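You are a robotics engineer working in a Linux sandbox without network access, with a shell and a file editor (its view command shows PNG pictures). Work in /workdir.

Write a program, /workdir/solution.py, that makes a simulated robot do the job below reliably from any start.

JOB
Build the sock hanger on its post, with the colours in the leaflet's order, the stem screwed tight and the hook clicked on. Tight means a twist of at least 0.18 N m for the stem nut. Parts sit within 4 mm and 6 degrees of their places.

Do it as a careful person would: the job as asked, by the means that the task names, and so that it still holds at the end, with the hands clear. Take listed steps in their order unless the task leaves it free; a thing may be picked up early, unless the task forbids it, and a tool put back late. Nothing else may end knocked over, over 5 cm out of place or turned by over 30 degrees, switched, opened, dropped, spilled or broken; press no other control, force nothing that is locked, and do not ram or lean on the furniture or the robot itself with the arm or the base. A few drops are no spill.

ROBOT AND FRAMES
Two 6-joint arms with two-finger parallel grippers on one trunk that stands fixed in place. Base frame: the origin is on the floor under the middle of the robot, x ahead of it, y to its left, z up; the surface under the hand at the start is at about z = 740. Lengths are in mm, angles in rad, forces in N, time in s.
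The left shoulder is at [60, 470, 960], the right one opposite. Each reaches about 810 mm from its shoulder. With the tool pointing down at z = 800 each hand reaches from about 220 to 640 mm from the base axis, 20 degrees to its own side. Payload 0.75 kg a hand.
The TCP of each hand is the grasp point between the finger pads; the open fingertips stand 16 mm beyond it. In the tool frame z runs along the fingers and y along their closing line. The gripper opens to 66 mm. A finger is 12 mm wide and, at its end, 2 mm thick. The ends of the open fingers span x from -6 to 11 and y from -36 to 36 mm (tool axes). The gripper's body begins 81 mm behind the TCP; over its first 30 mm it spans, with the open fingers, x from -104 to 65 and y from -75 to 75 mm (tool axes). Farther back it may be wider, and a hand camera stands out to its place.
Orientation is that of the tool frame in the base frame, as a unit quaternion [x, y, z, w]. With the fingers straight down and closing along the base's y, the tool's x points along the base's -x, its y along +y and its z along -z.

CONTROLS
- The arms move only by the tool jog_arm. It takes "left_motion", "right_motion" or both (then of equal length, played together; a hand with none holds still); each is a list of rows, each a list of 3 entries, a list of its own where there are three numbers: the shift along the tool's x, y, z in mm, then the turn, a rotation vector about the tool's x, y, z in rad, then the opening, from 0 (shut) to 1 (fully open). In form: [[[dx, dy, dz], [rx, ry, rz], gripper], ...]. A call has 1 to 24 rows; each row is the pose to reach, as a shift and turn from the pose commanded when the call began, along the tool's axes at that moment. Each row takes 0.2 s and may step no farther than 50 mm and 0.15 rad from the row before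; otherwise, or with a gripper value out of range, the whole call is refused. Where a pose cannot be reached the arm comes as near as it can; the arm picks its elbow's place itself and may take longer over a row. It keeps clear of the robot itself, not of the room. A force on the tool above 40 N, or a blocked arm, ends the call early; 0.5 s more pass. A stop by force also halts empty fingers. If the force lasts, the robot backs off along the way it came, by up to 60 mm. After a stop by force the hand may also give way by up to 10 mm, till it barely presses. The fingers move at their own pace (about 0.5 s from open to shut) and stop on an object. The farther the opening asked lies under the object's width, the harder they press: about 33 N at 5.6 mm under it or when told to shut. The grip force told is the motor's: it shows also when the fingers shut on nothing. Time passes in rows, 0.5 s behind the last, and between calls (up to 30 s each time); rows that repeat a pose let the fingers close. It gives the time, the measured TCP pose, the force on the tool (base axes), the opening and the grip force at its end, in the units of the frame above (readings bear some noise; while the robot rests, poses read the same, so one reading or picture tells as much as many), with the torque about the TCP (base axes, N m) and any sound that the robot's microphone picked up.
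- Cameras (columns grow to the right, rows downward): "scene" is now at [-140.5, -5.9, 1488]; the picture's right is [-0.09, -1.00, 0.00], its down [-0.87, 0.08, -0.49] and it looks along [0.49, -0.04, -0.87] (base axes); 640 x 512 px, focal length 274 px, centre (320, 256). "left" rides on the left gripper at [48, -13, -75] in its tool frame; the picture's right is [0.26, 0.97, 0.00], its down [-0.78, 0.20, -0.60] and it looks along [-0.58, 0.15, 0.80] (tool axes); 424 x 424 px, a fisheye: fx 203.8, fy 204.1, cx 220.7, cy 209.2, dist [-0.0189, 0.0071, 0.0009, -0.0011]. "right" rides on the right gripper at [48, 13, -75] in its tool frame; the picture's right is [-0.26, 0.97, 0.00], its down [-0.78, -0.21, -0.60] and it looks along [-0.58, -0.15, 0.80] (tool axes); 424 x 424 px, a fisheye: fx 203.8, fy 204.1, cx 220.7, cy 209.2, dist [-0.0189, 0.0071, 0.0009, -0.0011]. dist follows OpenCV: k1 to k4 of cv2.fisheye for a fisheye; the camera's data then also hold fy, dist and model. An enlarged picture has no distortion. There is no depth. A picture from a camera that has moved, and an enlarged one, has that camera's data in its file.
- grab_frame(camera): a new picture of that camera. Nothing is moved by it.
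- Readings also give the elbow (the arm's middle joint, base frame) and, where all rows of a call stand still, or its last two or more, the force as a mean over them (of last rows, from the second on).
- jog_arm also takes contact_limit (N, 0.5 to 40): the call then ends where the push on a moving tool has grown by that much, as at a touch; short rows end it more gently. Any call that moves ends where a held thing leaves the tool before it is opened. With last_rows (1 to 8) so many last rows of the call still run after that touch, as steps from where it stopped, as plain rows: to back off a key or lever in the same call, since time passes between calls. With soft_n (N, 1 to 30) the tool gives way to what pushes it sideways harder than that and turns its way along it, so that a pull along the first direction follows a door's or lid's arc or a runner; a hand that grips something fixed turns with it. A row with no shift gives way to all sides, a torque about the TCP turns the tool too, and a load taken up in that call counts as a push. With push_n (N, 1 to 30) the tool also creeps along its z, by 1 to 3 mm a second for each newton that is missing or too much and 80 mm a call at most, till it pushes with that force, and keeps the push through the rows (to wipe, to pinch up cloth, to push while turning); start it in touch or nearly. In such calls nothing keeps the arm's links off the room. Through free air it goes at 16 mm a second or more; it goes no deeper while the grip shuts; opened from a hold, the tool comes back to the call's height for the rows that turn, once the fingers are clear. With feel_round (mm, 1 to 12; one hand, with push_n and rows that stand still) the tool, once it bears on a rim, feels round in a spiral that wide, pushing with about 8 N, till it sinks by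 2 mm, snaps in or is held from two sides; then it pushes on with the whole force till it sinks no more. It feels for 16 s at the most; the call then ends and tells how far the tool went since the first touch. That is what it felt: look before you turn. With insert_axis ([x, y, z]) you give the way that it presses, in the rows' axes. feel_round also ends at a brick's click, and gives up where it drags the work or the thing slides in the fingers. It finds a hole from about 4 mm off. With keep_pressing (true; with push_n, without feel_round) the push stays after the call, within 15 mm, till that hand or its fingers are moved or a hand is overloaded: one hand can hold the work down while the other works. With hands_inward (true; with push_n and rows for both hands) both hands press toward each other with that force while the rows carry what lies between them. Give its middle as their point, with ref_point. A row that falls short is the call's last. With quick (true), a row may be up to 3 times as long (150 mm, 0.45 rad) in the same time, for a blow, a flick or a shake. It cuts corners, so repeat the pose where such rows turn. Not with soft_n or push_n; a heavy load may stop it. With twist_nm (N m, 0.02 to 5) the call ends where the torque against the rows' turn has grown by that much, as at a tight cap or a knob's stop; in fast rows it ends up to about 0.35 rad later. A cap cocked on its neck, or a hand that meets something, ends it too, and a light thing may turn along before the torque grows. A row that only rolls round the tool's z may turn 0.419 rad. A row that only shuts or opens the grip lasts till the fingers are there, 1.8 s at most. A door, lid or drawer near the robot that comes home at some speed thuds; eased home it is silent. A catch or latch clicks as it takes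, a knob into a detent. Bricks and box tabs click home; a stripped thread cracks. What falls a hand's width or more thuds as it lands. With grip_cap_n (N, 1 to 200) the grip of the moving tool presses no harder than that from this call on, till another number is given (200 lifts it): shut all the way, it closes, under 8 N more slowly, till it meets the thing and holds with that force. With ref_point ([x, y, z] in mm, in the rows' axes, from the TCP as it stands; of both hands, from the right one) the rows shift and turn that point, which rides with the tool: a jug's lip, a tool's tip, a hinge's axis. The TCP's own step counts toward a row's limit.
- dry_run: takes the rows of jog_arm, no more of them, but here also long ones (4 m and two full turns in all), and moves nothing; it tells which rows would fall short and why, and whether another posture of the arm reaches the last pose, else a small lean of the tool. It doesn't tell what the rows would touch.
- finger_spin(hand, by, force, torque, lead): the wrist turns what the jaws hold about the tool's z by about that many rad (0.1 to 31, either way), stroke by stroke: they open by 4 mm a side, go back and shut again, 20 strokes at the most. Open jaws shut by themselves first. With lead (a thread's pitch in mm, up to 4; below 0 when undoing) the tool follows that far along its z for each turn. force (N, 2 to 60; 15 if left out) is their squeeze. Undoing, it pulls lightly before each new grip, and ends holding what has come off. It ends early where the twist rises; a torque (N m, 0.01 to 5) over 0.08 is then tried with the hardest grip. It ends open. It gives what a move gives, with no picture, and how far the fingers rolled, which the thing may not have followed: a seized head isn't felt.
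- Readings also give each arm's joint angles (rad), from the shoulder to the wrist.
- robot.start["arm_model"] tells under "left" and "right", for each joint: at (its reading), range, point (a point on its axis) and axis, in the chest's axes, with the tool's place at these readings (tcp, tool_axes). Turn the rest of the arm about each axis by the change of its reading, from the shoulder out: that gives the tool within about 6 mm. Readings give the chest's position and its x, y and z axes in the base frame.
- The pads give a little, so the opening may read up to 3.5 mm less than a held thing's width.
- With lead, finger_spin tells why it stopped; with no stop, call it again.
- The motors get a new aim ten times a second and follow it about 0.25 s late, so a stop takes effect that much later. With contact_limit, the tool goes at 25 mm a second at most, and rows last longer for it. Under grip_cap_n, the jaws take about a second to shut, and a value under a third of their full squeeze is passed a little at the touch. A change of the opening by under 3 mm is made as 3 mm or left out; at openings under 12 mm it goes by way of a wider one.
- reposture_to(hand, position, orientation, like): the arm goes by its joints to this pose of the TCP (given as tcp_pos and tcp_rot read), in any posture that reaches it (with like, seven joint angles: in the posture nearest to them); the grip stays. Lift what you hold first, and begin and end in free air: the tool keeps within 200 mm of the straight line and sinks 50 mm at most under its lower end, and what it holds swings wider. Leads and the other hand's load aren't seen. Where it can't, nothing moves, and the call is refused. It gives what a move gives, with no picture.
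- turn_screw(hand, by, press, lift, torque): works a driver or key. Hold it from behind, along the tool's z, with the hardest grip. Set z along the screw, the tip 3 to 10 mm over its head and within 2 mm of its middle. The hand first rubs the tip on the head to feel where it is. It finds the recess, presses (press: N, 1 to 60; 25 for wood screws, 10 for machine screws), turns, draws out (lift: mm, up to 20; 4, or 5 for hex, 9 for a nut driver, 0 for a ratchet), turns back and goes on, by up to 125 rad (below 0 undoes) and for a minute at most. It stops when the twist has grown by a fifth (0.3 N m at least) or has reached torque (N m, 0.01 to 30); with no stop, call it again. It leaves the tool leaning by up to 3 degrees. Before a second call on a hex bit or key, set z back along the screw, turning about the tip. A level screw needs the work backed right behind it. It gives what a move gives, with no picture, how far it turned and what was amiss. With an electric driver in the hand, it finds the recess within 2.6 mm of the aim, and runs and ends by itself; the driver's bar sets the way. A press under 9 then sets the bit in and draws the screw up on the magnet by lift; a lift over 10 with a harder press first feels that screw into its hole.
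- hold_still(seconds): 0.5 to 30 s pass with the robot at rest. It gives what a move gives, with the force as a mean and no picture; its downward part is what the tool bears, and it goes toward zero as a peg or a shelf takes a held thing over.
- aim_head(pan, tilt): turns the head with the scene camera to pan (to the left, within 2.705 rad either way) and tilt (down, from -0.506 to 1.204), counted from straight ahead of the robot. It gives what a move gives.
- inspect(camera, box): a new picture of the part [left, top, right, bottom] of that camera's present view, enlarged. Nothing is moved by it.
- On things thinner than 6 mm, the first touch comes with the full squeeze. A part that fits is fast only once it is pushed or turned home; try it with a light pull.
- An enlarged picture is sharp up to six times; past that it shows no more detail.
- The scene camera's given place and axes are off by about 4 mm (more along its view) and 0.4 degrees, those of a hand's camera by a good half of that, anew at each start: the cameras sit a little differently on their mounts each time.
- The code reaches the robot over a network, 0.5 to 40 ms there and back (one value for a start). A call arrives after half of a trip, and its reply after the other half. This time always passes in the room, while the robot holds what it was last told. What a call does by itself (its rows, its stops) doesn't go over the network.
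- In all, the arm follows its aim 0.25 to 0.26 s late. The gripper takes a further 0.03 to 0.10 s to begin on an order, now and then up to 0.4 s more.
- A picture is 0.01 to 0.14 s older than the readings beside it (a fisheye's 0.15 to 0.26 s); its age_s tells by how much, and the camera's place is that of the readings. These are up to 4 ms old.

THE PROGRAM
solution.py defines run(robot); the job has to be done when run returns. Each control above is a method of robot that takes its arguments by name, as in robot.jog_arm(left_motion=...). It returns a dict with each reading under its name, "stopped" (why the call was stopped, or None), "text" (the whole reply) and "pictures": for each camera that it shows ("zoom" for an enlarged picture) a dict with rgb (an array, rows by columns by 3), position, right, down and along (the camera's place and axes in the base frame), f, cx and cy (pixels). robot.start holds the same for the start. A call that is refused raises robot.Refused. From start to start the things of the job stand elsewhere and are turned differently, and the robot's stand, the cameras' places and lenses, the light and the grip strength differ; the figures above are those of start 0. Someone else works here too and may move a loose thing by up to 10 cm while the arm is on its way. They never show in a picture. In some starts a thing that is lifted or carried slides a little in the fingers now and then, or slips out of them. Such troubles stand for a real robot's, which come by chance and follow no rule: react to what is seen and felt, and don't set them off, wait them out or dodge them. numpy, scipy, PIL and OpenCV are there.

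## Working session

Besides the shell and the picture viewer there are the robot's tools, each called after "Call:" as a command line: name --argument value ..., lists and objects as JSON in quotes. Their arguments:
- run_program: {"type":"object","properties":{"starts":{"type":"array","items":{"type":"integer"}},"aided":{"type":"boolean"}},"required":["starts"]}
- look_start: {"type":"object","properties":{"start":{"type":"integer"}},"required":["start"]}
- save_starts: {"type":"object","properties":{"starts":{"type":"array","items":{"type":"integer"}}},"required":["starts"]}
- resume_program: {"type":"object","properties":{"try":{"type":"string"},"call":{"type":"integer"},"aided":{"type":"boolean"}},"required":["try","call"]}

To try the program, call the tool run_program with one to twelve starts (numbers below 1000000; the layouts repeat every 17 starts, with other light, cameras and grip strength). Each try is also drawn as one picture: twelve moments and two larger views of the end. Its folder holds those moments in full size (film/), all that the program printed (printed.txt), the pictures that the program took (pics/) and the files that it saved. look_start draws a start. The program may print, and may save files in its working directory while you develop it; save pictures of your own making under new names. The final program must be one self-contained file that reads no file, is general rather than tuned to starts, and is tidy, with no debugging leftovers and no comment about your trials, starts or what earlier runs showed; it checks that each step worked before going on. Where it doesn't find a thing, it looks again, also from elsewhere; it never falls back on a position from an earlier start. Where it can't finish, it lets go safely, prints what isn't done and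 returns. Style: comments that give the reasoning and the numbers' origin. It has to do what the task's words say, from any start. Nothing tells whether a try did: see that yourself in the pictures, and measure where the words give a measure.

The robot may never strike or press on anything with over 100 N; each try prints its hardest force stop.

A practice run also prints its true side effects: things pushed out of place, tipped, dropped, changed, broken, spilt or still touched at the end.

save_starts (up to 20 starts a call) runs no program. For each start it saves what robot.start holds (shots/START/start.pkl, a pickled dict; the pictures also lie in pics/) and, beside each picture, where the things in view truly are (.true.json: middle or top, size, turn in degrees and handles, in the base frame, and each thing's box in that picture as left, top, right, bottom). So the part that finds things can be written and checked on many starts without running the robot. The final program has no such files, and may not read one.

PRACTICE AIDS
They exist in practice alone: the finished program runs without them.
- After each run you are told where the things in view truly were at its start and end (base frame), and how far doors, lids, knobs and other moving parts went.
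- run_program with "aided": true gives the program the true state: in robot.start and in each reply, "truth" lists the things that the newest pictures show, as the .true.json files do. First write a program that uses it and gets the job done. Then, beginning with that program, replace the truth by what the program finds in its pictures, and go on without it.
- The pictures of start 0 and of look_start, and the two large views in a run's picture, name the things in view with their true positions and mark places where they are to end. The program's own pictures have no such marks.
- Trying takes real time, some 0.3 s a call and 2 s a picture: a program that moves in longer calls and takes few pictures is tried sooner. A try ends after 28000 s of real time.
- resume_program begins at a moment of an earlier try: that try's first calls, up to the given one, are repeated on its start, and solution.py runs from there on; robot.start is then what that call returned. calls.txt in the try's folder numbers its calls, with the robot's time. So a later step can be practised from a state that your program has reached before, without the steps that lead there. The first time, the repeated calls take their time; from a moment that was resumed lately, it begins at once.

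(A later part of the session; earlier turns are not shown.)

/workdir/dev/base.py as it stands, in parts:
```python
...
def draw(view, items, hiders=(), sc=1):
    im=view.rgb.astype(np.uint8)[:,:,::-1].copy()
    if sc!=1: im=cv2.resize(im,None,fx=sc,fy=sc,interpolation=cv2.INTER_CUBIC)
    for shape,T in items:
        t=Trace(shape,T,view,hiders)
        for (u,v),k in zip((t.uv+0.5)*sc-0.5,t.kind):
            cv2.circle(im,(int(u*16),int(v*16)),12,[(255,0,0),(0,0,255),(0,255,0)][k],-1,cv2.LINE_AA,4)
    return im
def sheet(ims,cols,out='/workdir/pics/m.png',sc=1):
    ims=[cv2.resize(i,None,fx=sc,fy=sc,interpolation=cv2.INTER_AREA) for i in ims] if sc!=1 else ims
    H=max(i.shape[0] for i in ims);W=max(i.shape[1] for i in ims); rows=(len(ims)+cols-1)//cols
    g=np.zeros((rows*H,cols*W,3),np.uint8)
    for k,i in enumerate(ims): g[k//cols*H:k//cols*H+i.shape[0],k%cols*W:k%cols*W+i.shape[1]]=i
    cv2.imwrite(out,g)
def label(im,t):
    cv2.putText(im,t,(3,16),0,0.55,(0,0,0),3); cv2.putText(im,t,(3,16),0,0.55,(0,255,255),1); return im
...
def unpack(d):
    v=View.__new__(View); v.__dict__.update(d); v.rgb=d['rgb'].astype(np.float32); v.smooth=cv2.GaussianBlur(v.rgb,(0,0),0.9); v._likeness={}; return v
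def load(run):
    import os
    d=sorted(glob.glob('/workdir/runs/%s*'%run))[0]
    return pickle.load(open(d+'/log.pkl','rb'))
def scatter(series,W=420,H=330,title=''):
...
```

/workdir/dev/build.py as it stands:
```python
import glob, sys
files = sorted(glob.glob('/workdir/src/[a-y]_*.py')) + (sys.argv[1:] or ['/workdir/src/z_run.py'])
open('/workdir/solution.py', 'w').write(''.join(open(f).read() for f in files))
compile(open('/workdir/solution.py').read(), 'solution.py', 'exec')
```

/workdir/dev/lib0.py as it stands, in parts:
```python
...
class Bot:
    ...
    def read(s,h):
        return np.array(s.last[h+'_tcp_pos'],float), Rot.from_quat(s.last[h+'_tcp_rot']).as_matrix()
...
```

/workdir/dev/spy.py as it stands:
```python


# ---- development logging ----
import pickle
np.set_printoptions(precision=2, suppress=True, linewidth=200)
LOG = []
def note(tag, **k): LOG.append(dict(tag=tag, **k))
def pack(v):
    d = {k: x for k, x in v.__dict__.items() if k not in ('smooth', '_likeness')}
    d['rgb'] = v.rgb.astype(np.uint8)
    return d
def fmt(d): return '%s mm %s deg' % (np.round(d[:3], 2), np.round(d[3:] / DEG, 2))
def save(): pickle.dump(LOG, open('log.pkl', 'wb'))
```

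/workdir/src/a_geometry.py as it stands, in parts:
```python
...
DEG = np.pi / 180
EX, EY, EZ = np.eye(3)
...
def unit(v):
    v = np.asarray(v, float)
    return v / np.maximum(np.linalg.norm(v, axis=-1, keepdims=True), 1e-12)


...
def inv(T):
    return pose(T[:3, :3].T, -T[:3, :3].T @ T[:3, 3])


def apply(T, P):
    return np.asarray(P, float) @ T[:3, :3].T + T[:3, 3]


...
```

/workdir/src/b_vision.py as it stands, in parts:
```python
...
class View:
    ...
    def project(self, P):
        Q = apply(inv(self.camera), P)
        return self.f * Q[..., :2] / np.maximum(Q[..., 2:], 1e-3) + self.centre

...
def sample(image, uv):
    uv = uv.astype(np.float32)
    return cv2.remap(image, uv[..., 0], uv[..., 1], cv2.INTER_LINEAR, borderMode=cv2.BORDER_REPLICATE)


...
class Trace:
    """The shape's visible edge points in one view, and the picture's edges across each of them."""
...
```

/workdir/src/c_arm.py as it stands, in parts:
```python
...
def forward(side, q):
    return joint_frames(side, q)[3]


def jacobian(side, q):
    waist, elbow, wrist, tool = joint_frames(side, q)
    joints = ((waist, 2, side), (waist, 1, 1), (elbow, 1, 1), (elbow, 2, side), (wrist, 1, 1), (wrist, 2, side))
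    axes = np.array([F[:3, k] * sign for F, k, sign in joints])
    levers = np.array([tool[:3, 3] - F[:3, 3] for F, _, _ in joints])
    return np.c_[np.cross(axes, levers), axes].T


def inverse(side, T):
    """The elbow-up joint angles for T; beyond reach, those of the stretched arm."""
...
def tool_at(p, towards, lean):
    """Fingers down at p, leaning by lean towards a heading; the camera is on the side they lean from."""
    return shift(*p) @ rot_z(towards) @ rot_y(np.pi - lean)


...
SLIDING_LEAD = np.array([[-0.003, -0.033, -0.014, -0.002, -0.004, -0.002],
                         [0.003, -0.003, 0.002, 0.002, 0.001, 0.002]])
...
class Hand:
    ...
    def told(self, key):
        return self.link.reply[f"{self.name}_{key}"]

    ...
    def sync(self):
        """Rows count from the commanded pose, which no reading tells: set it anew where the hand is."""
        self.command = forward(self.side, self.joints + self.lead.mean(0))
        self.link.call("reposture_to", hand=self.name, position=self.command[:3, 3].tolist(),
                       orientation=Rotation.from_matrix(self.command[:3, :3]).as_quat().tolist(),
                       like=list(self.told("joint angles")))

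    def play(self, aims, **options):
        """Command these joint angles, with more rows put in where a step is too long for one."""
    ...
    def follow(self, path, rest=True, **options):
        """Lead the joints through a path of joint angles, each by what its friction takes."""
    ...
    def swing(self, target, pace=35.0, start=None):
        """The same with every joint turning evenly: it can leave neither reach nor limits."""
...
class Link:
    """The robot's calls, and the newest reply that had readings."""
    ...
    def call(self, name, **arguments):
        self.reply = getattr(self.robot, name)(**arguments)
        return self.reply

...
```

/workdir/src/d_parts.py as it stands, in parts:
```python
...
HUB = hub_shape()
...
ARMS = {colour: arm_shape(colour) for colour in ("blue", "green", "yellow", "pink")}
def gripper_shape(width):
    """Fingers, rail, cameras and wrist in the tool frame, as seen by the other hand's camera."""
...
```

Call:
run_program --starts '[0]'

```text
start 0: the program ran to its end; ended at 207 s after 133 calls; force stops 0; side effects: sd arm4 is still touched; picture: runs/010_start0/film.png
truly, at the start (base frame, mm): blue peg arm middle [375.0, 234.0, 785.0], turned -5.0 degrees; green peg arm middle [382.0, -327.0, 785.0], turned -5.0 degrees; yellow peg arm middle [383.0, 322.0, 785.0], turned -5.0 degrees; pink peg arm middle [374.0, -415.0, 785.0], turned -5.0 degrees; blue peg arm middle [386.0, -283.0, 785.0], turned -5.0 degrees; green peg arm middle [379.0, 278.0, 785.0], turned -5.0 degrees; yellow peg arm middle [378.0, -371.0, 785.0], turned -5.0 degrees; pink peg arm middle [372.0, 190.0, 785.0], turned -5.0 degrees; locking disc middle [576.0, 58.0, 749.0], turned -144.0 degrees; stem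 nut middle [301.0, -145.0, 754.0], turned 4.0 degrees; swivel hook middle [652.0, -121.0, 747.0], turned -64.0 degrees; eight-sided hub middle [430.0, 0.0, 831.0], turned -90.0 degrees; arm rack middle [352.0, 258.0, 774.0], turned -95.0 degrees; arm rack middle [355.0, -347.0, 774.0], turned -95.0 degrees; peg board middle [515.0, -310.0, 751.0], turned -90.0 degrees
truly, at the end (base frame, mm): blue peg arm middle [375.0, 234.0, 785.0], turned -5.0 degrees; green peg arm middle [382.0, -326.0, 785.0], turned -5.0 degrees; yellow peg arm middle [383.0, 322.0, 785.0], turned -5.0 degrees; pink peg arm middle [374.0, -413.0, 785.0], turned -5.0 degrees; blue peg arm middle [451.0, -84.0, 819.0], turned -74.0 degrees; green peg arm middle [379.0, 278.0, 785.0], turned -5.0 degrees; yellow peg arm middle [378.0, -370.0, 785.0], turned -5.0 degrees; pink peg arm middle [372.0, 190.0, 785.0], turned -5.0 degrees; locking disc middle [576.0, 58.0, 749.0], turned -144.0 degrees; stem nut middle [301.0, -145.0, 754.0], turned 4.0 degrees; swivel hook middle [652.0, -121.0, 747.0], turned -64.0 degrees; eight-sided hub middle [430.0, 0.0, 831.0], turned -90.0 degrees; arm rack middle [352.0, 258.0, 774.0], turned -95.0 degrees; peg board middle [515.0, -310.0, 751.0], turned -90.0 degrees; arm rack middle [354.0, -345.0, 774.0], turned -95.0 degrees; leaflet middle [789.0, 6.0, 873.0], turned -87.0 degrees
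rque: [0.02, -0.01, 0.01] | left_grip_width: 66.0 | left_grasp_force: 0.0 | left_joint angles: [1.232, 0.447, 0.0, 1.888, -1.306, 0.679, 1.946] | left_elbow: [121.0, 296.9, 1204.9] | right_tcp_pos: [430.4, -49.3, 841.7] | right_tcp_rot: [0.718, 0.696, 0.005, -0.006] | right_force: [11.2, 9.5, 10.0] | right_mean force: [1.73, -0.7, 10.14] | righ 19.600000000000023
down hub 0.77 0.61 arm 0.70 tip [  4.93   0.35 -21.57] rot [ 1.27 -3.94  1.22] held [-3.99 -0.3  -0.47] mm [-0.56 -4.56 -1.96] deg kin [-1.55  0.09 -0.35] mm [-0.78 -0.16 -0.29] deg
--- -2.5 1 feel
kin tip [-2.63  0.95  2.76]
hover hub 0.79 0.63 arm 0.61 tip [-8.08 -0.69  3.88] rot [-3.5   5.52 -6.27] held [ 3.87 -0.4  -0.39] mm [3.3  4.67 6.04] deg kin [-1.93 -0.3  -0.18] mm [-0.19 -0.21 -0.78] deg
None [-9.11  4.45  1.03] time_s: 177.4 | left_tcp_pos: [336.3, 48.2, 865.6] | left_tcp_rot: [0.142, 0.899, -0.058, 0.41] | left_force: [0.1, 0.0, -0.1] | left_mean force: [0.05, -0.1, 0.05] | left_wrist_torque: [0.02, -0.02, -0.04] | left_grip_width: 66.0 | left_grasp_force: 0.1 | left_joint angles: [1.232, 0.447, 0.0, 1.888, -1.306, 0.679, 1.946] | left_elbow: [121.0, 296.9, 1204.9] | right_tcp_pos: [436.5, -44.5, 862.4] | right_tcp_rot: [0.719, 0.692, 0.04, -0.04] | right_force: [4.7, 2.6, 14.3] | right_mean force: [-1.06, -2.87, 10.57] | right_ 18.099999999999994
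down hub 0.78 0.63 arm 0.43 tip [-4.74  3.63  0.66] rot [ -0.88   1.82 -16.03] held [-2.79 -1.08 -0.02] mm [-1.43 -5.53 10.72] deg kin [-1.79  0.28 -0.19] mm [-0.32 -0.18 -0.35] deg
--- 0 -3 feel
kin tip [ 0.17 -2.86  3.52]
hover hub 0.76 0.61 arm 0.59 tip [-2.26 -0.88  3.54] rot [ 1.31  2.69 15.12] held [ 1.6   1.72 -0.06] mm [ -1.37   2.52 -15.23] deg kin [-1.34 -0.36 -0.46] mm [-0.1   0.03 -0.11] deg
None [-7.44  3.22 -0.92] time_s: 204.7 | left_tcp_pos: [336.4, 48.2, 865.6] | left_tcp_rot: [0.142, 0.899, -0.059, 0.41] | left_force: [0.1, 0.1, 0.0] | left_mean force: [-0.01, -0.04, 0.01] | left_wrist_torque: [0.03, -0.02, -0.01] | left_grip_width: 66.0 | left_grasp_force: 0.1 | left_joint angles: [1.232, 0.447, 0.0, 1.888, -1.306, 0.679, 1.946] | left_elbow: [121.0, 296.9, 1204.9] | right_tcp_pos: [437.0, -43.4, 861.1] | right_tcp_rot: [0.618, 0.785, 0.048, -0.026] | right_force: [-9.5, -11.3, 7.0] | right_mean force: [0.58, -1.2, 10.52] | rig 18.19999999999999
down hub 0.78 0.63 arm 0.59 tip [-8.88  3.29  0.92] rot [ 2.84  7.26 15.39] held [ 0.17  0.21 -1.6 ] mm [-0.63  3.47 -0.08] deg kin [-1.29 -0.46 -0.39] mm [-0.12 -0.07 -0.18] deg
```

```bash
cd /workdir && cut -c1-220 runs/010_start0/printed.txt; cat > dev/see.py <<'E'
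exec(open('/workdir/dev/base.py').read())
L=load(sys.argv[1]); E=[(i,e) for i,e in enumerate(L) if e['tag']=='see']
E=eval('E[%s]'%sys.argv[2]); ims=[]
for i,e in E:
    v=unpack(e['view']); A=ARMS['blue']; G=gripper_shape(10.8)
    ims.append(label(draw(v,[(A,e['arm']),(HUB,e['hub'])],[(G,e['tool'])]),str(i)))
sheet(ims,4)
E
python3 dev/see.py 010 0:12
```

```text
right 0.71 [-1.19 -2.76  2.38] mm [ 1.61  1.59 -1.69] deg
right 0.77 [ 1.85 -1.68 -0.39] mm [ 0.05 -0.11 -0.23] deg
right 0.74 [0.27 0.44 0.63] mm [ 0.05 -0.22 -0.08] deg
no room 0 45
right 0.73 [-0.3  -0.96 -0.82] mm [-0.3   0.27 -0.1 ] deg
right 0.78 [-0.51  0.66 -0.08] mm [ 0.29 -0.13  0.01] deg
left 0.81 [-6.29 11.62 -5.34] mm [-0.89  2.24  0.87] deg
left 0.76 [0.48 1.04 1.16] mm [-0.28 -0.25  0.31] deg
left 0.80 [-1.07 -1.14  0.5 ] mm [-0.18  0.13 -0.33] deg
no room 0 45
left 0.80 [ 0.03  0.01 -0.38] mm [ 0.01 -0.05  0.02] deg
left 0.79 [ 0.27 -0.55  0.11] mm [-0.04  0.   -0.05] deg
hub [430.81  -2.58 820.91] mm [-0.19  0.08 -0.23] deg rms 0.4974265766177324
left [ 1.26  0.49 -0.34 -2.79 -0.95  2.04  0.03 -0.08  0.09] [-1.48  0.05 -1.11] [0.05 0.06 0.04] [[ -4.13 -28.51 -14.05  -4.92  -7.75  -2.46]
 [  3.57  -3.97   0.01   5.14   0.24   5.23]]
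right [ 0.71  0.51 -0.26 -2.25  0.16 -0.08 -0.05 -0.13  1.  ] [ 0.22 -0.17  2.31] [-0.01 -0.13 -0.1 ] [[ -6.05 -30.11 -12.19  -3.34  -2.9   -1.82]
 [  1.42  -6.3   -0.11   5.7    2.34  -2.8 ]]
rack 0.670177897283938 [1.79 0.86 0.7 ] mm [-1.22  1.   -0.31] deg
10.8 33.0
first hub 0.78 0.63 arm 0.75 tip [-0.01 -1.2   8.04] rot [-3.81  0.02 -0.89] held [ 1.15  0.47 -1.33] mm [ 3.24 -0.08  0.52] deg kin [-0.96 -0.43 -0.81] mm [ 0.29  0.54 -0.14] deg
--- 0 0 plain
kin tip [-1.5   1.63  4.42]
hover hub 0.79 0.63 arm 0.64 tip [-2.73  0.96  4.59] rot [0.58 0.74 0.13] held [ 0.19 -0.28  0.03] mm [ 0.19  0.64 -0.21] deg kin [-1.77  0.58 -0.53] mm [ 0.04 -0.11 -0.19] deg
z -2 None [-0.94  0.74  0.4 ] [-0.8, -0.3, 6.2]
z -8 None [-1.08  0.98  0.31] [-4.9, -6.2, 10.4]
down hub 0.78 0.62 arm 0.65 tip [-0.13  2.11  0.22] rot [ 2.66 -0.53  0.31] held [-0.18  0.23  0.3 ] mm [-2.32 -0.96 -0.38] deg kin [-1.76  0.24 -0.33] mm [-0.05 -0.05 -0.25] deg
--- 0.8 0 plain
kin tip [0.96 0.79 2.83]
hover hub 0.79 0.63 arm 0.71 tip [ 0.56 -0.21  2.92] rot [-2.43  1.34 -0.38] held [-0.26 -0.2  -0.05] mm [2.07 1.75 0.57] deg kin [-1.53  0.6  -0.14] mm [-0.58  0.26 -0.19] deg
z -2 None [1.38 1.54 0.44] [15.1, 16.1, -0.7]
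z -8 None [-0.08  2.54 -0.2 ] [1.9, 2.1, 15.4]
down hub 0.79 0.62 arm 0.63 tip [0.2  4.31 0.25] rot [ 4.71 -0.63  0.63] held [ 0.35  0.3  -0.15] mm [-3.88 -1.58 -0.74] deg kin [-1.86  0.22 -0.09] mm [-0.11 -0.17 -0.21] deg
--- 0 0.8 plain
kin tip [0.19 1.61 5.02]
hover hub 0.79 0.63 arm 0.71 tip [ 0.12 -0.65  5.11] rot [-4.39  1.64 -0.98] held [-0.15 -0.27 -0.23] mm [4.38 2.04 0.83] deg kin [-1.99  0.03 -0.13] mm [-0.67  0.07 -0.1 ] deg
z -2 None [0.84 1.22 0.2 ] [14.8, 16.6, 0.6]
z -8 None [-0.67  2.31  0.16] [1.1, 0.8, 14.4]
down hub 0.79 0.62 arm 0.60 tip [-0.56  4.8   0.2 ] rot [ 5.32 -1.09  0.66] held [0.19 0.39 0.1 ] mm [-4.71 -2.27 -0.84] deg kin [-1.95  0.06 -0.34] mm [ 0.   -0.21 -0.27] deg
--- -1.5 0 plain
kin tip [-2.98  0.44  3.79]
hover hub 0.79 0.62 arm 0.65 tip [-3.68 -0.82  4.35] rot [-5.18  2.49  0.1 ] held [ 0.13 -0.32 -0.61] mm [4.74 2.24 0.76] deg kin [-0.53 -0.2  -0.5 ] mm [-0.01  0.23  0.6 ] deg
z -2 None [-2.21  0.25  0.39] [16.3, 17.2, -0.2]
z -8 None [-2.22  0.84  0.06] [3.2, 3.4, 17.5]
down hub 0.79 0.62 arm 0.68 tip [-2.15  0.36  0.15] rot [0.76 1.11 0.28] held [ 0.04 -0.14  0.18] mm [-0.27  0.58 -0.1 ] deg kin [-1.16 -0.66 -0.28] mm [0.16 0.05 0.47] deg
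--- 0 -1.5 plain
kin tip [-0.97 -1.85  2.64]
hover hub 0.77 0.62 arm 0.69 tip [-0.2   0.51  2.28] rot [ 3.91 -1.71  0.61] held [-0.36  0.6   0.16] mm [-3.93 -1.58 -0.52] deg kin [-0.89 -0.37 -0.54] mm [-0.01  0.14  0.33] deg
z -2 None [-1.97 -0.1   0.08] [-12.1, -12.4, 4.7]
z -8 None [-3.45  1.28 -0.16] [-5.2, -5.2, 11.0]
down hub 0.78 0.62 arm 0.66 tip [-3.66  0.84  0.15] rot [0.49 1.2  0.18] held [ 0.08  0.19 -0.17] mm [ 0.26 -0.01  0.07] deg kin [-1.43 -0.32 -0.46] mm [0.14 0.13 0.36] deg
--- 1.5 1.5 feel
kin tip [2.3  0.82 1.53]
hover hub 0.79 0.62 arm 0.72 tip [1.89 0.28 1.72] rot [-0.91  0.7  -0.18] held [ 0.05 -0.26 -0.19] mm [0.89 0.96 0.22] deg kin [-1.45 -0.23 -0.43] mm [ 0.   -0.01  0.31] deg
None [ -1.14   0.47 -22.12] time_s: 153.3 | left_tcp_pos: [336.3, 48.2, 865.6] | left_tcp_rot: [0.142, 0.899, -0.058, 0.41] | left_force: [-1.0, -0.5, -0.2] | left_mean force: [0.0, -0.08, 0.03] | left_wrist_torque: [0.0
down hub 0.77 0.61 arm 0.70 tip [  4.93   0.35 -21.57] rot [ 1.27 -3.94  1.22] held [-3.99 -0.3  -0.47] mm [-0.56 -4.56 -1.96] deg kin [-1.55  0.09 -0.35] mm [-0.78 -0.16 -0.29] deg
--- -2.5 1 feel
kin tip [-2.63  0.95  2.76]
hover hub 0.79 0.63 arm 0.61 tip [-8.08 -0.69  3.88] rot [-3.5   5.52 -6.27] held [ 3.87 -0.4  -0.39] mm [3.3  4.67 6.04] deg kin [-1.93 -0.3  -0.18] mm [-0.19 -0.21 -0.78] deg
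None [-9.11  4.45  1.03] time_s: 177.4 | left_tcp_pos: [336.3, 48.2, 865.6] | left_tcp_rot: [0.142, 0.899, -0.058, 0.41] | left_force: [0.1, 0.0, -0.1] | left_mean force: [0.05, -0.1, 0.05] | left_wrist_torque: [0.02, -0
down hub 0.78 0.63 arm 0.43 tip [-4.74  3.63  0.66] rot [ -0.88   1.82 -16.03] held [-2.79 -1.08 -0.02] mm [-1.43 -5.53 10.72] deg kin [-1.79  0.28 -0.19] mm [-0.32 -0.18 -0.35] deg
--- 0 -3 feel
kin tip [ 0.17 -2.86  3.52]
hover hub 0.76 0.61 arm 0.59 tip [-2.26 -0.88  3.54] rot [ 1.31  2.69 15.12] held [ 1.6   1.72 -0.06] mm [ -1.37   2.52 -15.23] deg kin [-1.34 -0.36 -0.46] mm [-0.1   0.03 -0.11] deg
None [-7.44  3.22 -0.92] time_s: 204.7 | left_tcp_pos: [336.4, 48.2, 865.6] | left_tcp_rot: [0.142, 0.899, -0.059, 0.41] | left_force: [0.1, 0.1, 0.0] | left_mean force: [-0.01, -0.04, 0.01] | left_wrist_torque: [0.03, -
down hub 0.78 0.63 arm 0.59 tip [-8.88  3.29  0.92] rot [ 2.84  7.26 15.39] held [ 0.17  0.21 -1.6 ] mm [-0.63  3.47 -0.08] deg kin [-1.29 -0.46 -0.39] mm [-0.12 -0.07 -0.18] deg
```

View /workdir/pics/m.png

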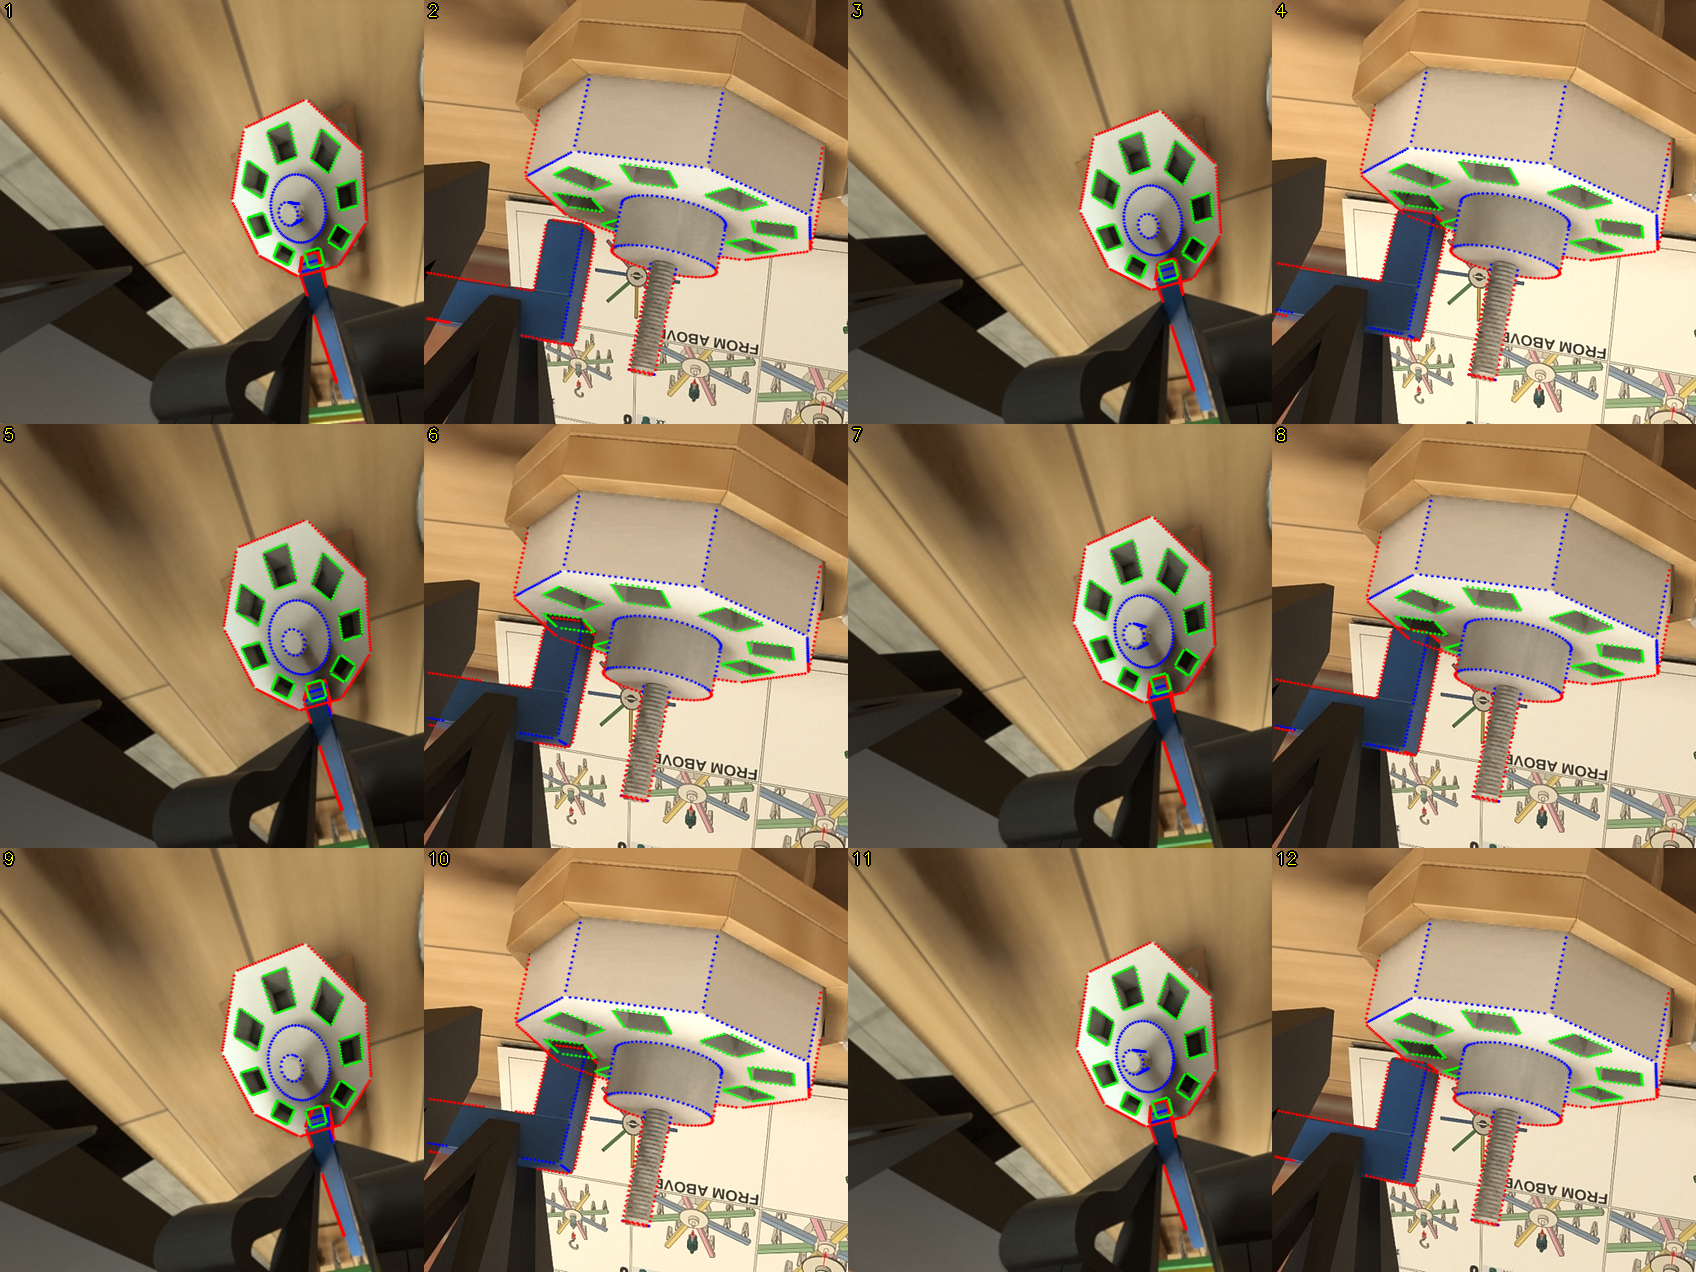

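```bash
cd /workdir && cat > dev/a12.py <<'E'
exec(open('/workdir/dev/base.py').read())
L=load('010'); E=[(i,e) for i,e in enumerate(L) if e['tag']=='see']
ims=[]
for i,e in E[0:36:2]:
    v=unpack(e['view']); C=inv(e['tool'])@v.camera
    # re-render with a camera fixed in the tool frame
    z=unit(np.array([14,0,20.])-C[:3,3]); x=unit(np.cross(EY,z)); R=np.c_[np.cross(x,z),x,z]
    if np.linalg.det(R)<0: R[:,0]*=-1
    g=np.stack(np.meshgrid(np.arange(300)-150,np.arange(400)-200),-1)/1000.
    P=C[:3,3]+np.concatenate([g,np.ones_like(g[...,:1])],-1)@R.T*100
    im=sample(v.rgb,v.project(apply(e['tool'],P)))[:,:,::-1]
    im=np.clip(255*(im/255)**0.7,0,255).astype(np.uint8).copy()
    t=Trace(ARMS['blue'],e['arm'],v,[(gripper_shape(10.8),e['tool'])])
    Q=(apply(inv(e['tool'])@e['arm'],t.P)-C[:3,3])@R
    for q,k in zip(Q,t.kind): cv2.circle(im,(int(q[0]/q[2]*1000+150),int(q[1]/q[2]*1000+200)),1,(0,0,255) if k else (0,255,255),-1)
    ims.append(label(im,str(i)))
sheet(ims,6)
E
python3 dev/a12.py
```

```text
(no output)
```

View /workdir/pics/m.png

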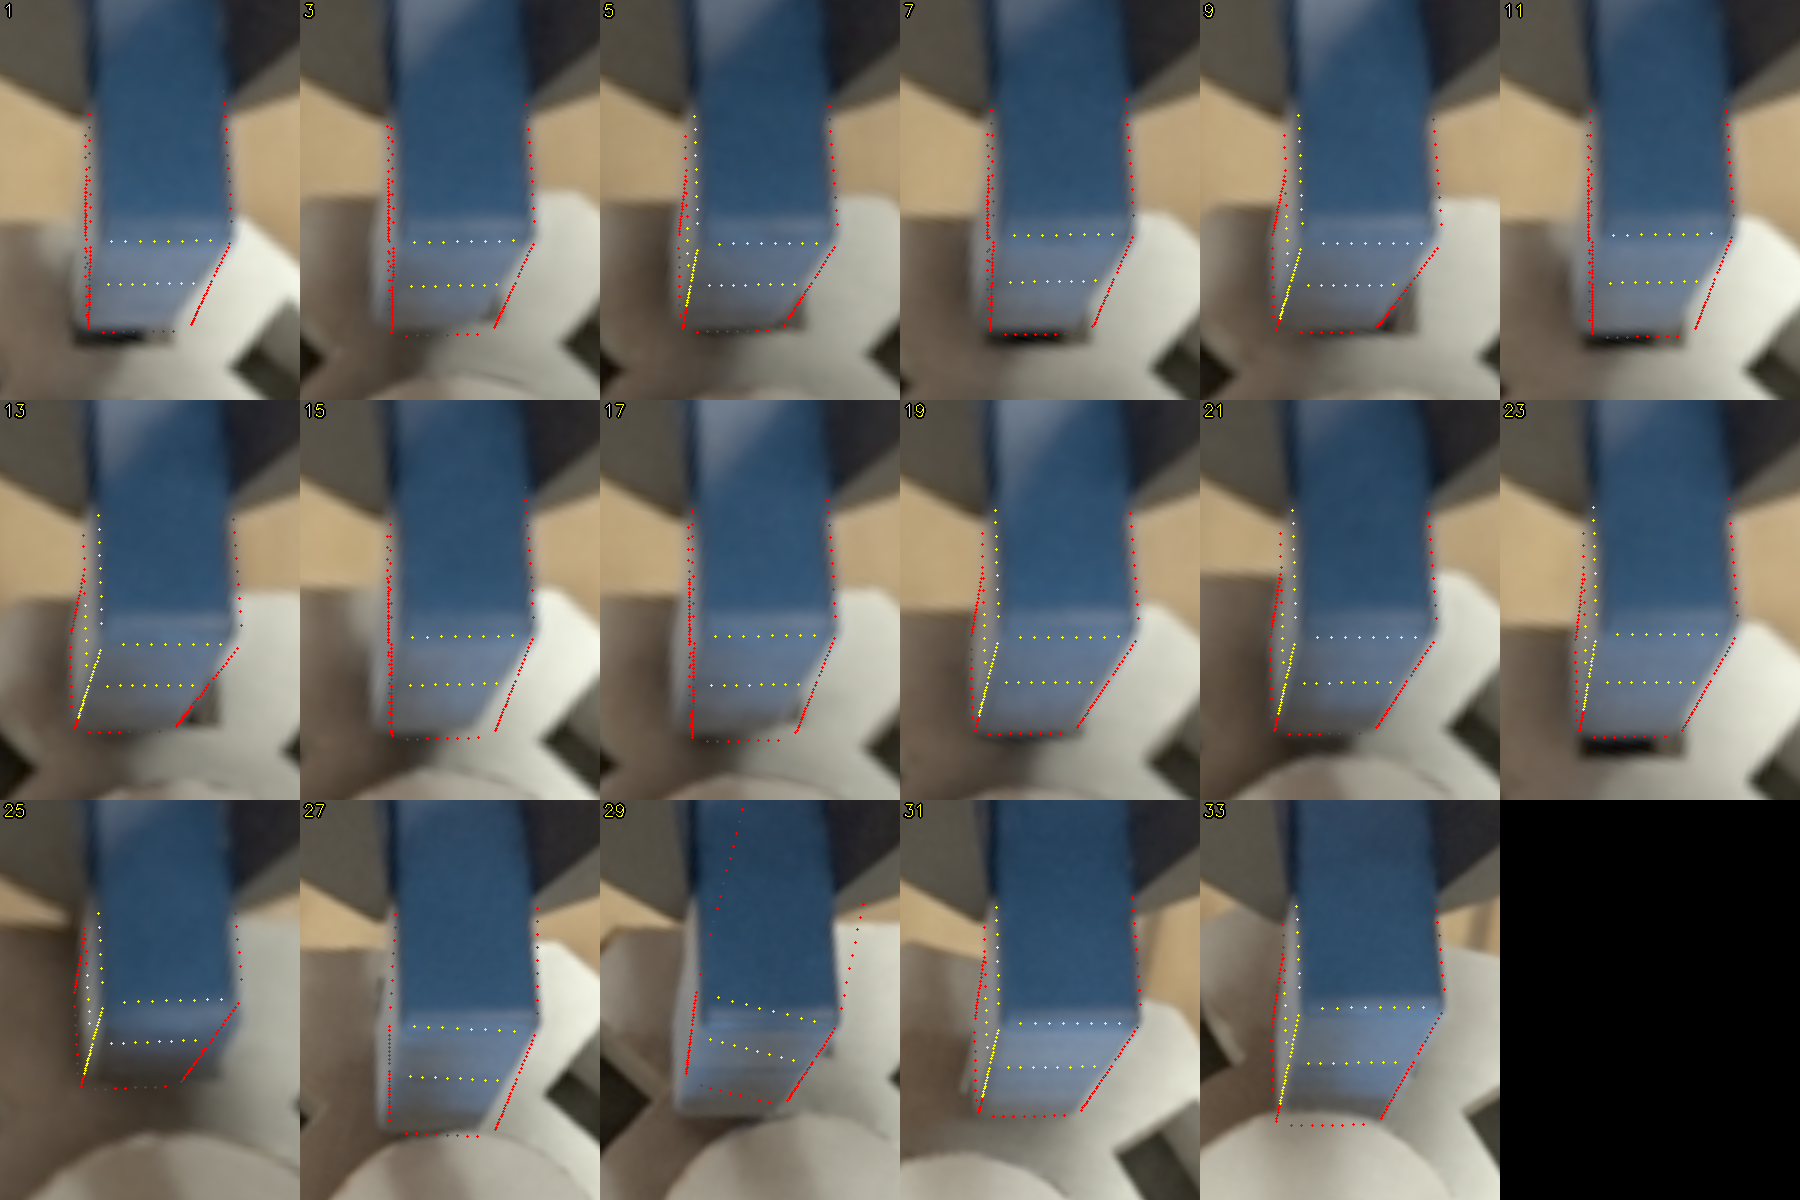

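```bash
cd /workdir && cat > dev/e4.py <<'E'

def run(robot):
    link = Link(robot); L, R = Hand(link, 'left'), Hand(link, 'right')
    for h in (L, R): h.sync()
    L.follow(L.swing(tool_at([330, 450, 1000], 0, 0)))
    R.follow(R.swing(tool_at([390, -50, 880], 50 * DEG, 15 * DEG)))
    rng = np.random.default_rng(1); home = R.joints
    mid = SLIDING_LEAD.mean(0); band = SLIDING_LEAD[1] - mid
    for mode in ('post', 'jog', 'lim'):
        for i in range(70):
            q = R.joints; t0 = link.reply['time_s']; c0 = inverse(1, R.command)
            big = (i >= 25) * (rng.random(3) < 0.5)
            u = (band + 0.005) * rng.uniform(-1.3, 1.3, 6) * np.r_[big, 1, 1, 1] + 0.3 * (home - q) * np.r_[big, 1, 1, 1]
            a = q + mid + u
            if mode == 'post':
                C = R.command = forward(1, a)
                link.call("reposture_to", hand='right', position=C[:3, 3].tolist(), orientation=Rotation.from_matrix(C[:3, :3]).as_quat().tolist(), like=list(R.told("joint angles")))
            else:
                s = R.play([a, a], **({'contact_limit': 40} if mode == 'lim' else {}))
                if s: print(s)
            note(mode, aim=a, c0=c0, q0=q, q=R.joints, dt=link.reply['time_s'] - t0, F=R.told('force'), M=R.told('wrist_torque'), read=R.reading)
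    save()
E
python3 dev/build.py dev/spy.py dev/e4.py
cat > dev/a9.py <<'E'
exec(open('/workdir/dev/base.py').read())
L=load(sys.argv[1]); ims=[]
for m in('post','jog','lim'):
    E=[e for e in L if e['tag']==m]
    u=np.array([(e['aim']-e['q0'])*1e3 for e in E]); dq=np.array([(e['q']-e['q0'])*1e3 for e in E]); print(m,np.mean([e['dt'] for e in E]))
    for j in range(6): ims.append(scatter([(u[:25,j],dq[:25,j],(0,0,255)),(u[25:,j],dq[25:,j],(255,0,0))],W=320,H=300,title='%s q%d'%(m,j+1)))
sheet(ims,6)
E
```

```text
(no output)
```

Call:
run_program --starts '[0]'

```text
start 0: the program ran to its end; ended at 195 s after 214 calls; force stops 0; side effects: none; picture: runs/011_start0/film.png
truly, at the start (base frame, mm): blue peg arm middle [375.0, 234.0, 785.0], turned -5.0 degrees; green peg arm middle [382.0, -327.0, 785.0], turned -5.0 degrees; yellow peg arm middle [383.0, 322.0, 785.0], turned -5.0 degrees; pink peg arm middle [374.0, -415.0, 785.0], turned -5.0 degrees; blue peg arm middle [386.0, -283.0, 785.0], turned -5.0 degrees; green peg arm middle [379.0, 278.0, 785.0], turned -5.0 degrees; yellow peg arm middle [378.0, -371.0, 785.0], turned -5.0 degrees; pink peg arm middle [372.0, 190.0, 785.0], turned -5.0 degrees; locking disc middle [576.0, 58.0, 749.0], turned -144.0 degrees; stem nut middle [301.0, -145.0, 754.0], turned 4.0 degrees; swivel hook middle [652.0, -121.0, 747.0], turned -64.0 degrees; eight-sided hub middle [430.0, 0.0, 831.0], turned -90.0 degrees; arm rack middle [352.0, 258.0, 774.0], turned -95.0 degrees; arm rack middle [355.0, -347.0, 774.0], turned -95.0 degrees; peg board middle [515.0, -310.0, 751.0], turned -90.0 degrees
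truly, at the end (base frame, mm): blue peg arm middle [375.0, 234.0, 785.0], turned -5.0 degrees; green peg arm middle [382.0, -327.0, 785.0], turned -5.0 degrees; yellow peg arm middle [383.0, 322.0, 785.0], turned -5.0 degrees; pink peg arm middle [374.0, -415.0, 785.0], turned -5.0 degrees; blue peg arm middle [386.0, -283.0, 785.0], turned -5.0 degrees; green peg arm middle [379.0, 278.0, 785.0], turned -5.0 degrees; yellow peg arm middle [378.0, -371.0, 785.0], turned -5.0 degrees; pink peg arm middle [372.0, 190.0, 785.0], turned -5.0 degrees; locking disc middle [576.0, 58.0, 749.0], turned -144.0 degrees; stem nut middle [301.0, -145.0, 754.0], turned 4.0 degrees; swivel hook middle [652.0, -121.0, 747.0], turned -64.0 degrees; eight-sided hub middle [430.0, 0.0, 831.0], turned -90.0 degrees; arm rack middle [352.0, 258.0, 774.0], turned -95.0 degrees; peg board middle [515.0, -310.0, 751.0], turned -90.0 degrees; arm rack middle [355.0, -347.0, 774.0], turned -95.0 degrees; leaflet middle [789.0, 6.0, 873.0], turned -87.0 degrees
```

```bash
cd /workdir && python3 dev/a9.py 011
```

```text
post 0.74
jog 0.9271428571428573
lim 1.0099999999999998
```

View /workdir/pics/m.png

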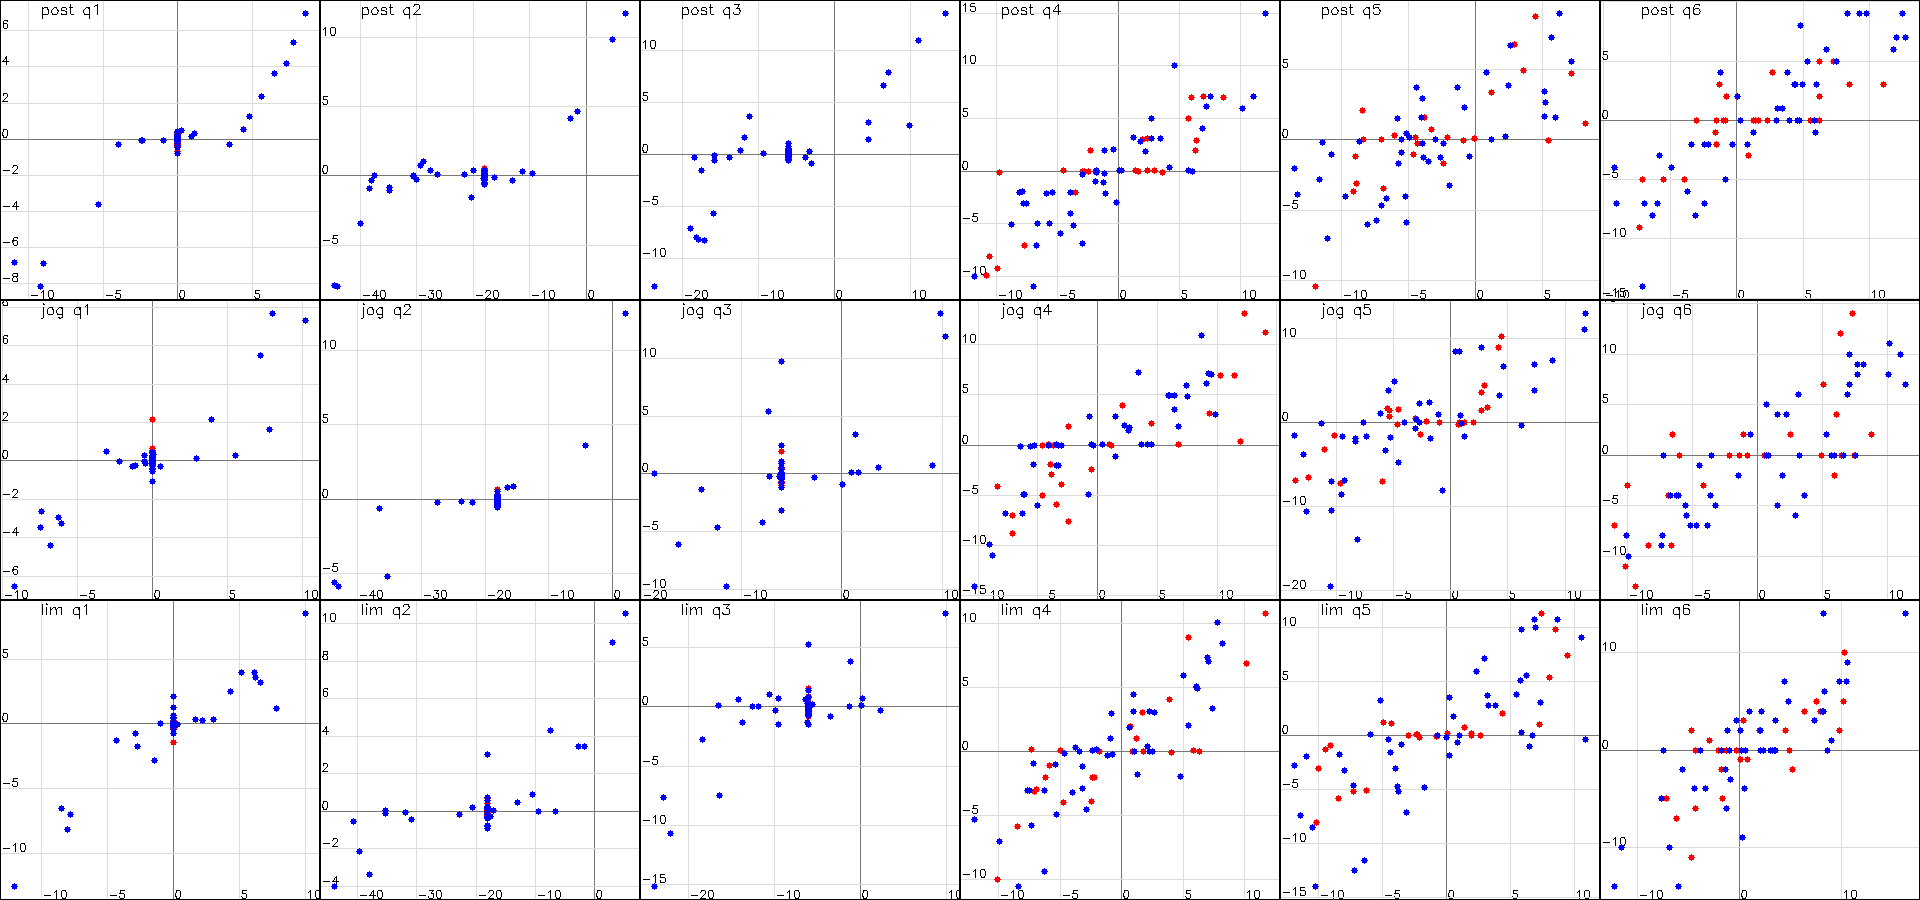

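```bash
cd /workdir && cat > dev/a9.py <<'E'
exec(open('/workdir/dev/base.py').read())
L=load(sys.argv[1]); ims=[]
np.set_printoptions(precision=1)
for m in('post','jog'):
    E=[e for e in L if e['tag']==m]
    a=np.array([e['aim']*1e3 for e in E]); q=np.array([e['q']*1e3 for e in E]); dq=np.array([(e['q']-e['q0'])*1e3 for e in E]); dc=np.array([(e['aim']-e['c0'])*1e3 for e in E])
    for j in (3,4,5):
        up=dq[:,j]>1; dn=dq[:,j]<-1
        ims.append(scatter([(a[up,j],q[up,j],(0,0,255)),(a[dn,j],q[dn,j],(255,0,0)),(a[~up&~dn,j],q[~up&~dn,j],(0,160,0))],W=420,H=400,title='%s q%d'%(m,j+1)))
E=[e for e in L if e['tag']=='post']
for e in E[:25]:
    J=jacobian(1,e['q']); tau=J.T@np.r_[e['F'],np.array(e['M'])*1000]/1000
    print((e['aim']-e['q'])*1e3,' dq',(e['q']-e['q0'])[3:]*1e3,' tau',np.round(tau*100,0))
sheet(ims,3)
E
python3 dev/a9.py 011
```

```text
[ -0.1 -18.1  -5.7  -1.   -4.    3.9]  dq [ 7.   0.7 -3. ]  tau [ 12. -12. -40.  -6. -22.  -7.]
[  0.  -18.   -5.9  -2.9  -5.8  -0.9]  dq [-0.  -3.1  0. ]  tau [ -18.  -36. -117.   -9.  -52.   -2.]
[  0.2 -18.   -5.9   4.4  -1.3   1.7]  dq [1.9 4.9 0. ]  tau [17. 97. 93. -4. 19. -5.]
[ -0.4 -17.8  -6.1  -0.8  -0.2   5.5]  dq [3.1 0.1 3. ]  tau [  33.  -46. -185.   -1. -106.   -8.]
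[  0.  -18.   -6.   -1.9  -7.    6.2]  dq [0. 0. 0.]  tau [  9.  69. 139.  -9.  73.  -9.]
[  0.  -17.8  -6.    1.6  -8.4   5.5]  dq [-0.  0.  0.]  tau [ 31.  73. 112.   4.  50.  -3.]
[  0.2 -18.6  -5.7  -0.7  -1.5  -1.3]  dq [ -7.1 -10.4   4. ]  tau [   7.  -54. -123.    8.  -57.    4.]
[ -0.2 -17.8  -6.3  -0.1  -6.3   0.5]  dq [ 7.1  0.3 -2. ]  tau [-24. 120. 216. -17. 105.  -5.]
[ -0.3 -17.8  -6.1   2.3   7.1   2.3]  dq [0.1 1.1 0. ]  tau [  63.  -83. -183.   13. -116.   -1.]
[  0.3 -17.9  -6.2  -9.7  -2.2   1.1]  dq [-0.1  0.2 -5. ]  tau [-2. 58. 81.  9. 19.  7.]
[ -0.3 -17.9  -5.7  -0.9  -3.9  -4.3]  dq [-9.9  6.8  3. ]  tau [-18.  96. 252.   5. 130.   3.]
[  0.1 -18.   -6.   -1.5  -0.8  -0.5]  dq [-2. -0. -5.]  tau [ -3.  30. -38.  10. -45.   7.]
[  0.4 -18.1  -5.8   3.7  -7.8  -2.8]  dq [-0.1 -1.2  2. ]  tau [-39. -16. -54.  -9. -15.  -0.]
[  0.  -17.9  -6.4  -2.4  -0.7  -1.5]  dq [-0.  -1.7  0. ]  tau [  -1.  -87. -164.   -5.  -71.   -0.]
[ -0.1 -18.1  -5.7   1.6  -4.3   1.2]  dq [7.  8.7 5. ]  tau [-61.  55. 157. -29.  78.  -6.]
[ -0.1 -17.5  -6.2  -4.3  -5.4   1.7]  dq [ 2.  -3.7 -9. ]  tau [-13. -10.  -4. -11.  12.  -2.]
[ -0.1 -18.4  -5.9   0.7  -4.   -0.6]  dq [ 5.  -0.3 -1. ]  tau [ 6. 63. 53. -2. 20. -0.]
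[ -0.2 -17.8  -6.1  -1.1  -4.6   8. ]  dq [3.  0.2 3. ]  tau [ 18.  36.  -2.  -5. -13.  -7.]
[  0.3 -18.1  -5.6  -2.5   2.5   4.2]  dq [-8.1  4.7  2. ]  tau [-19.  24.  24.   6. -11.   7.]
[  0.  -18.2  -6.   -2.8   5.5  -3. ]  dq [ 0. -0.  0.]  tau [ -21.  -36. -156.   -1. -102.    4.]
[  0.2 -17.7  -6.    3.5 -10.5   2.3]  dq [2.9 2.1 5. ]  tau [ 14.  92. 206.  -9. 117.  -6.]
[ -0.3 -18.2  -5.5  -4.6  -3.4  -1. ]  dq [ 0.1 -3.4  0. ]  tau [   2.  -37. -130.    1.  -63.   -2.]
[ -0.3 -18.1  -6.6   2.9  -2.2   1.3]  dq [0.1 3.4 0. ]  tau [20. 64. 65. -4.  7. -5.]
[ -0.1 -18.   -5.4   1.3  -5.4   1.4]  dq [0.  1.6 0. ]  tau [ 23.  92. 183.   0.  83.  -2.]
[  0.7 -18.3  -5.5  -0.7  -3.6  -2.1]  dq [-9.2 -1.  -5. ]  tau [ 14.  25. -46.  11. -25.   1.]
```

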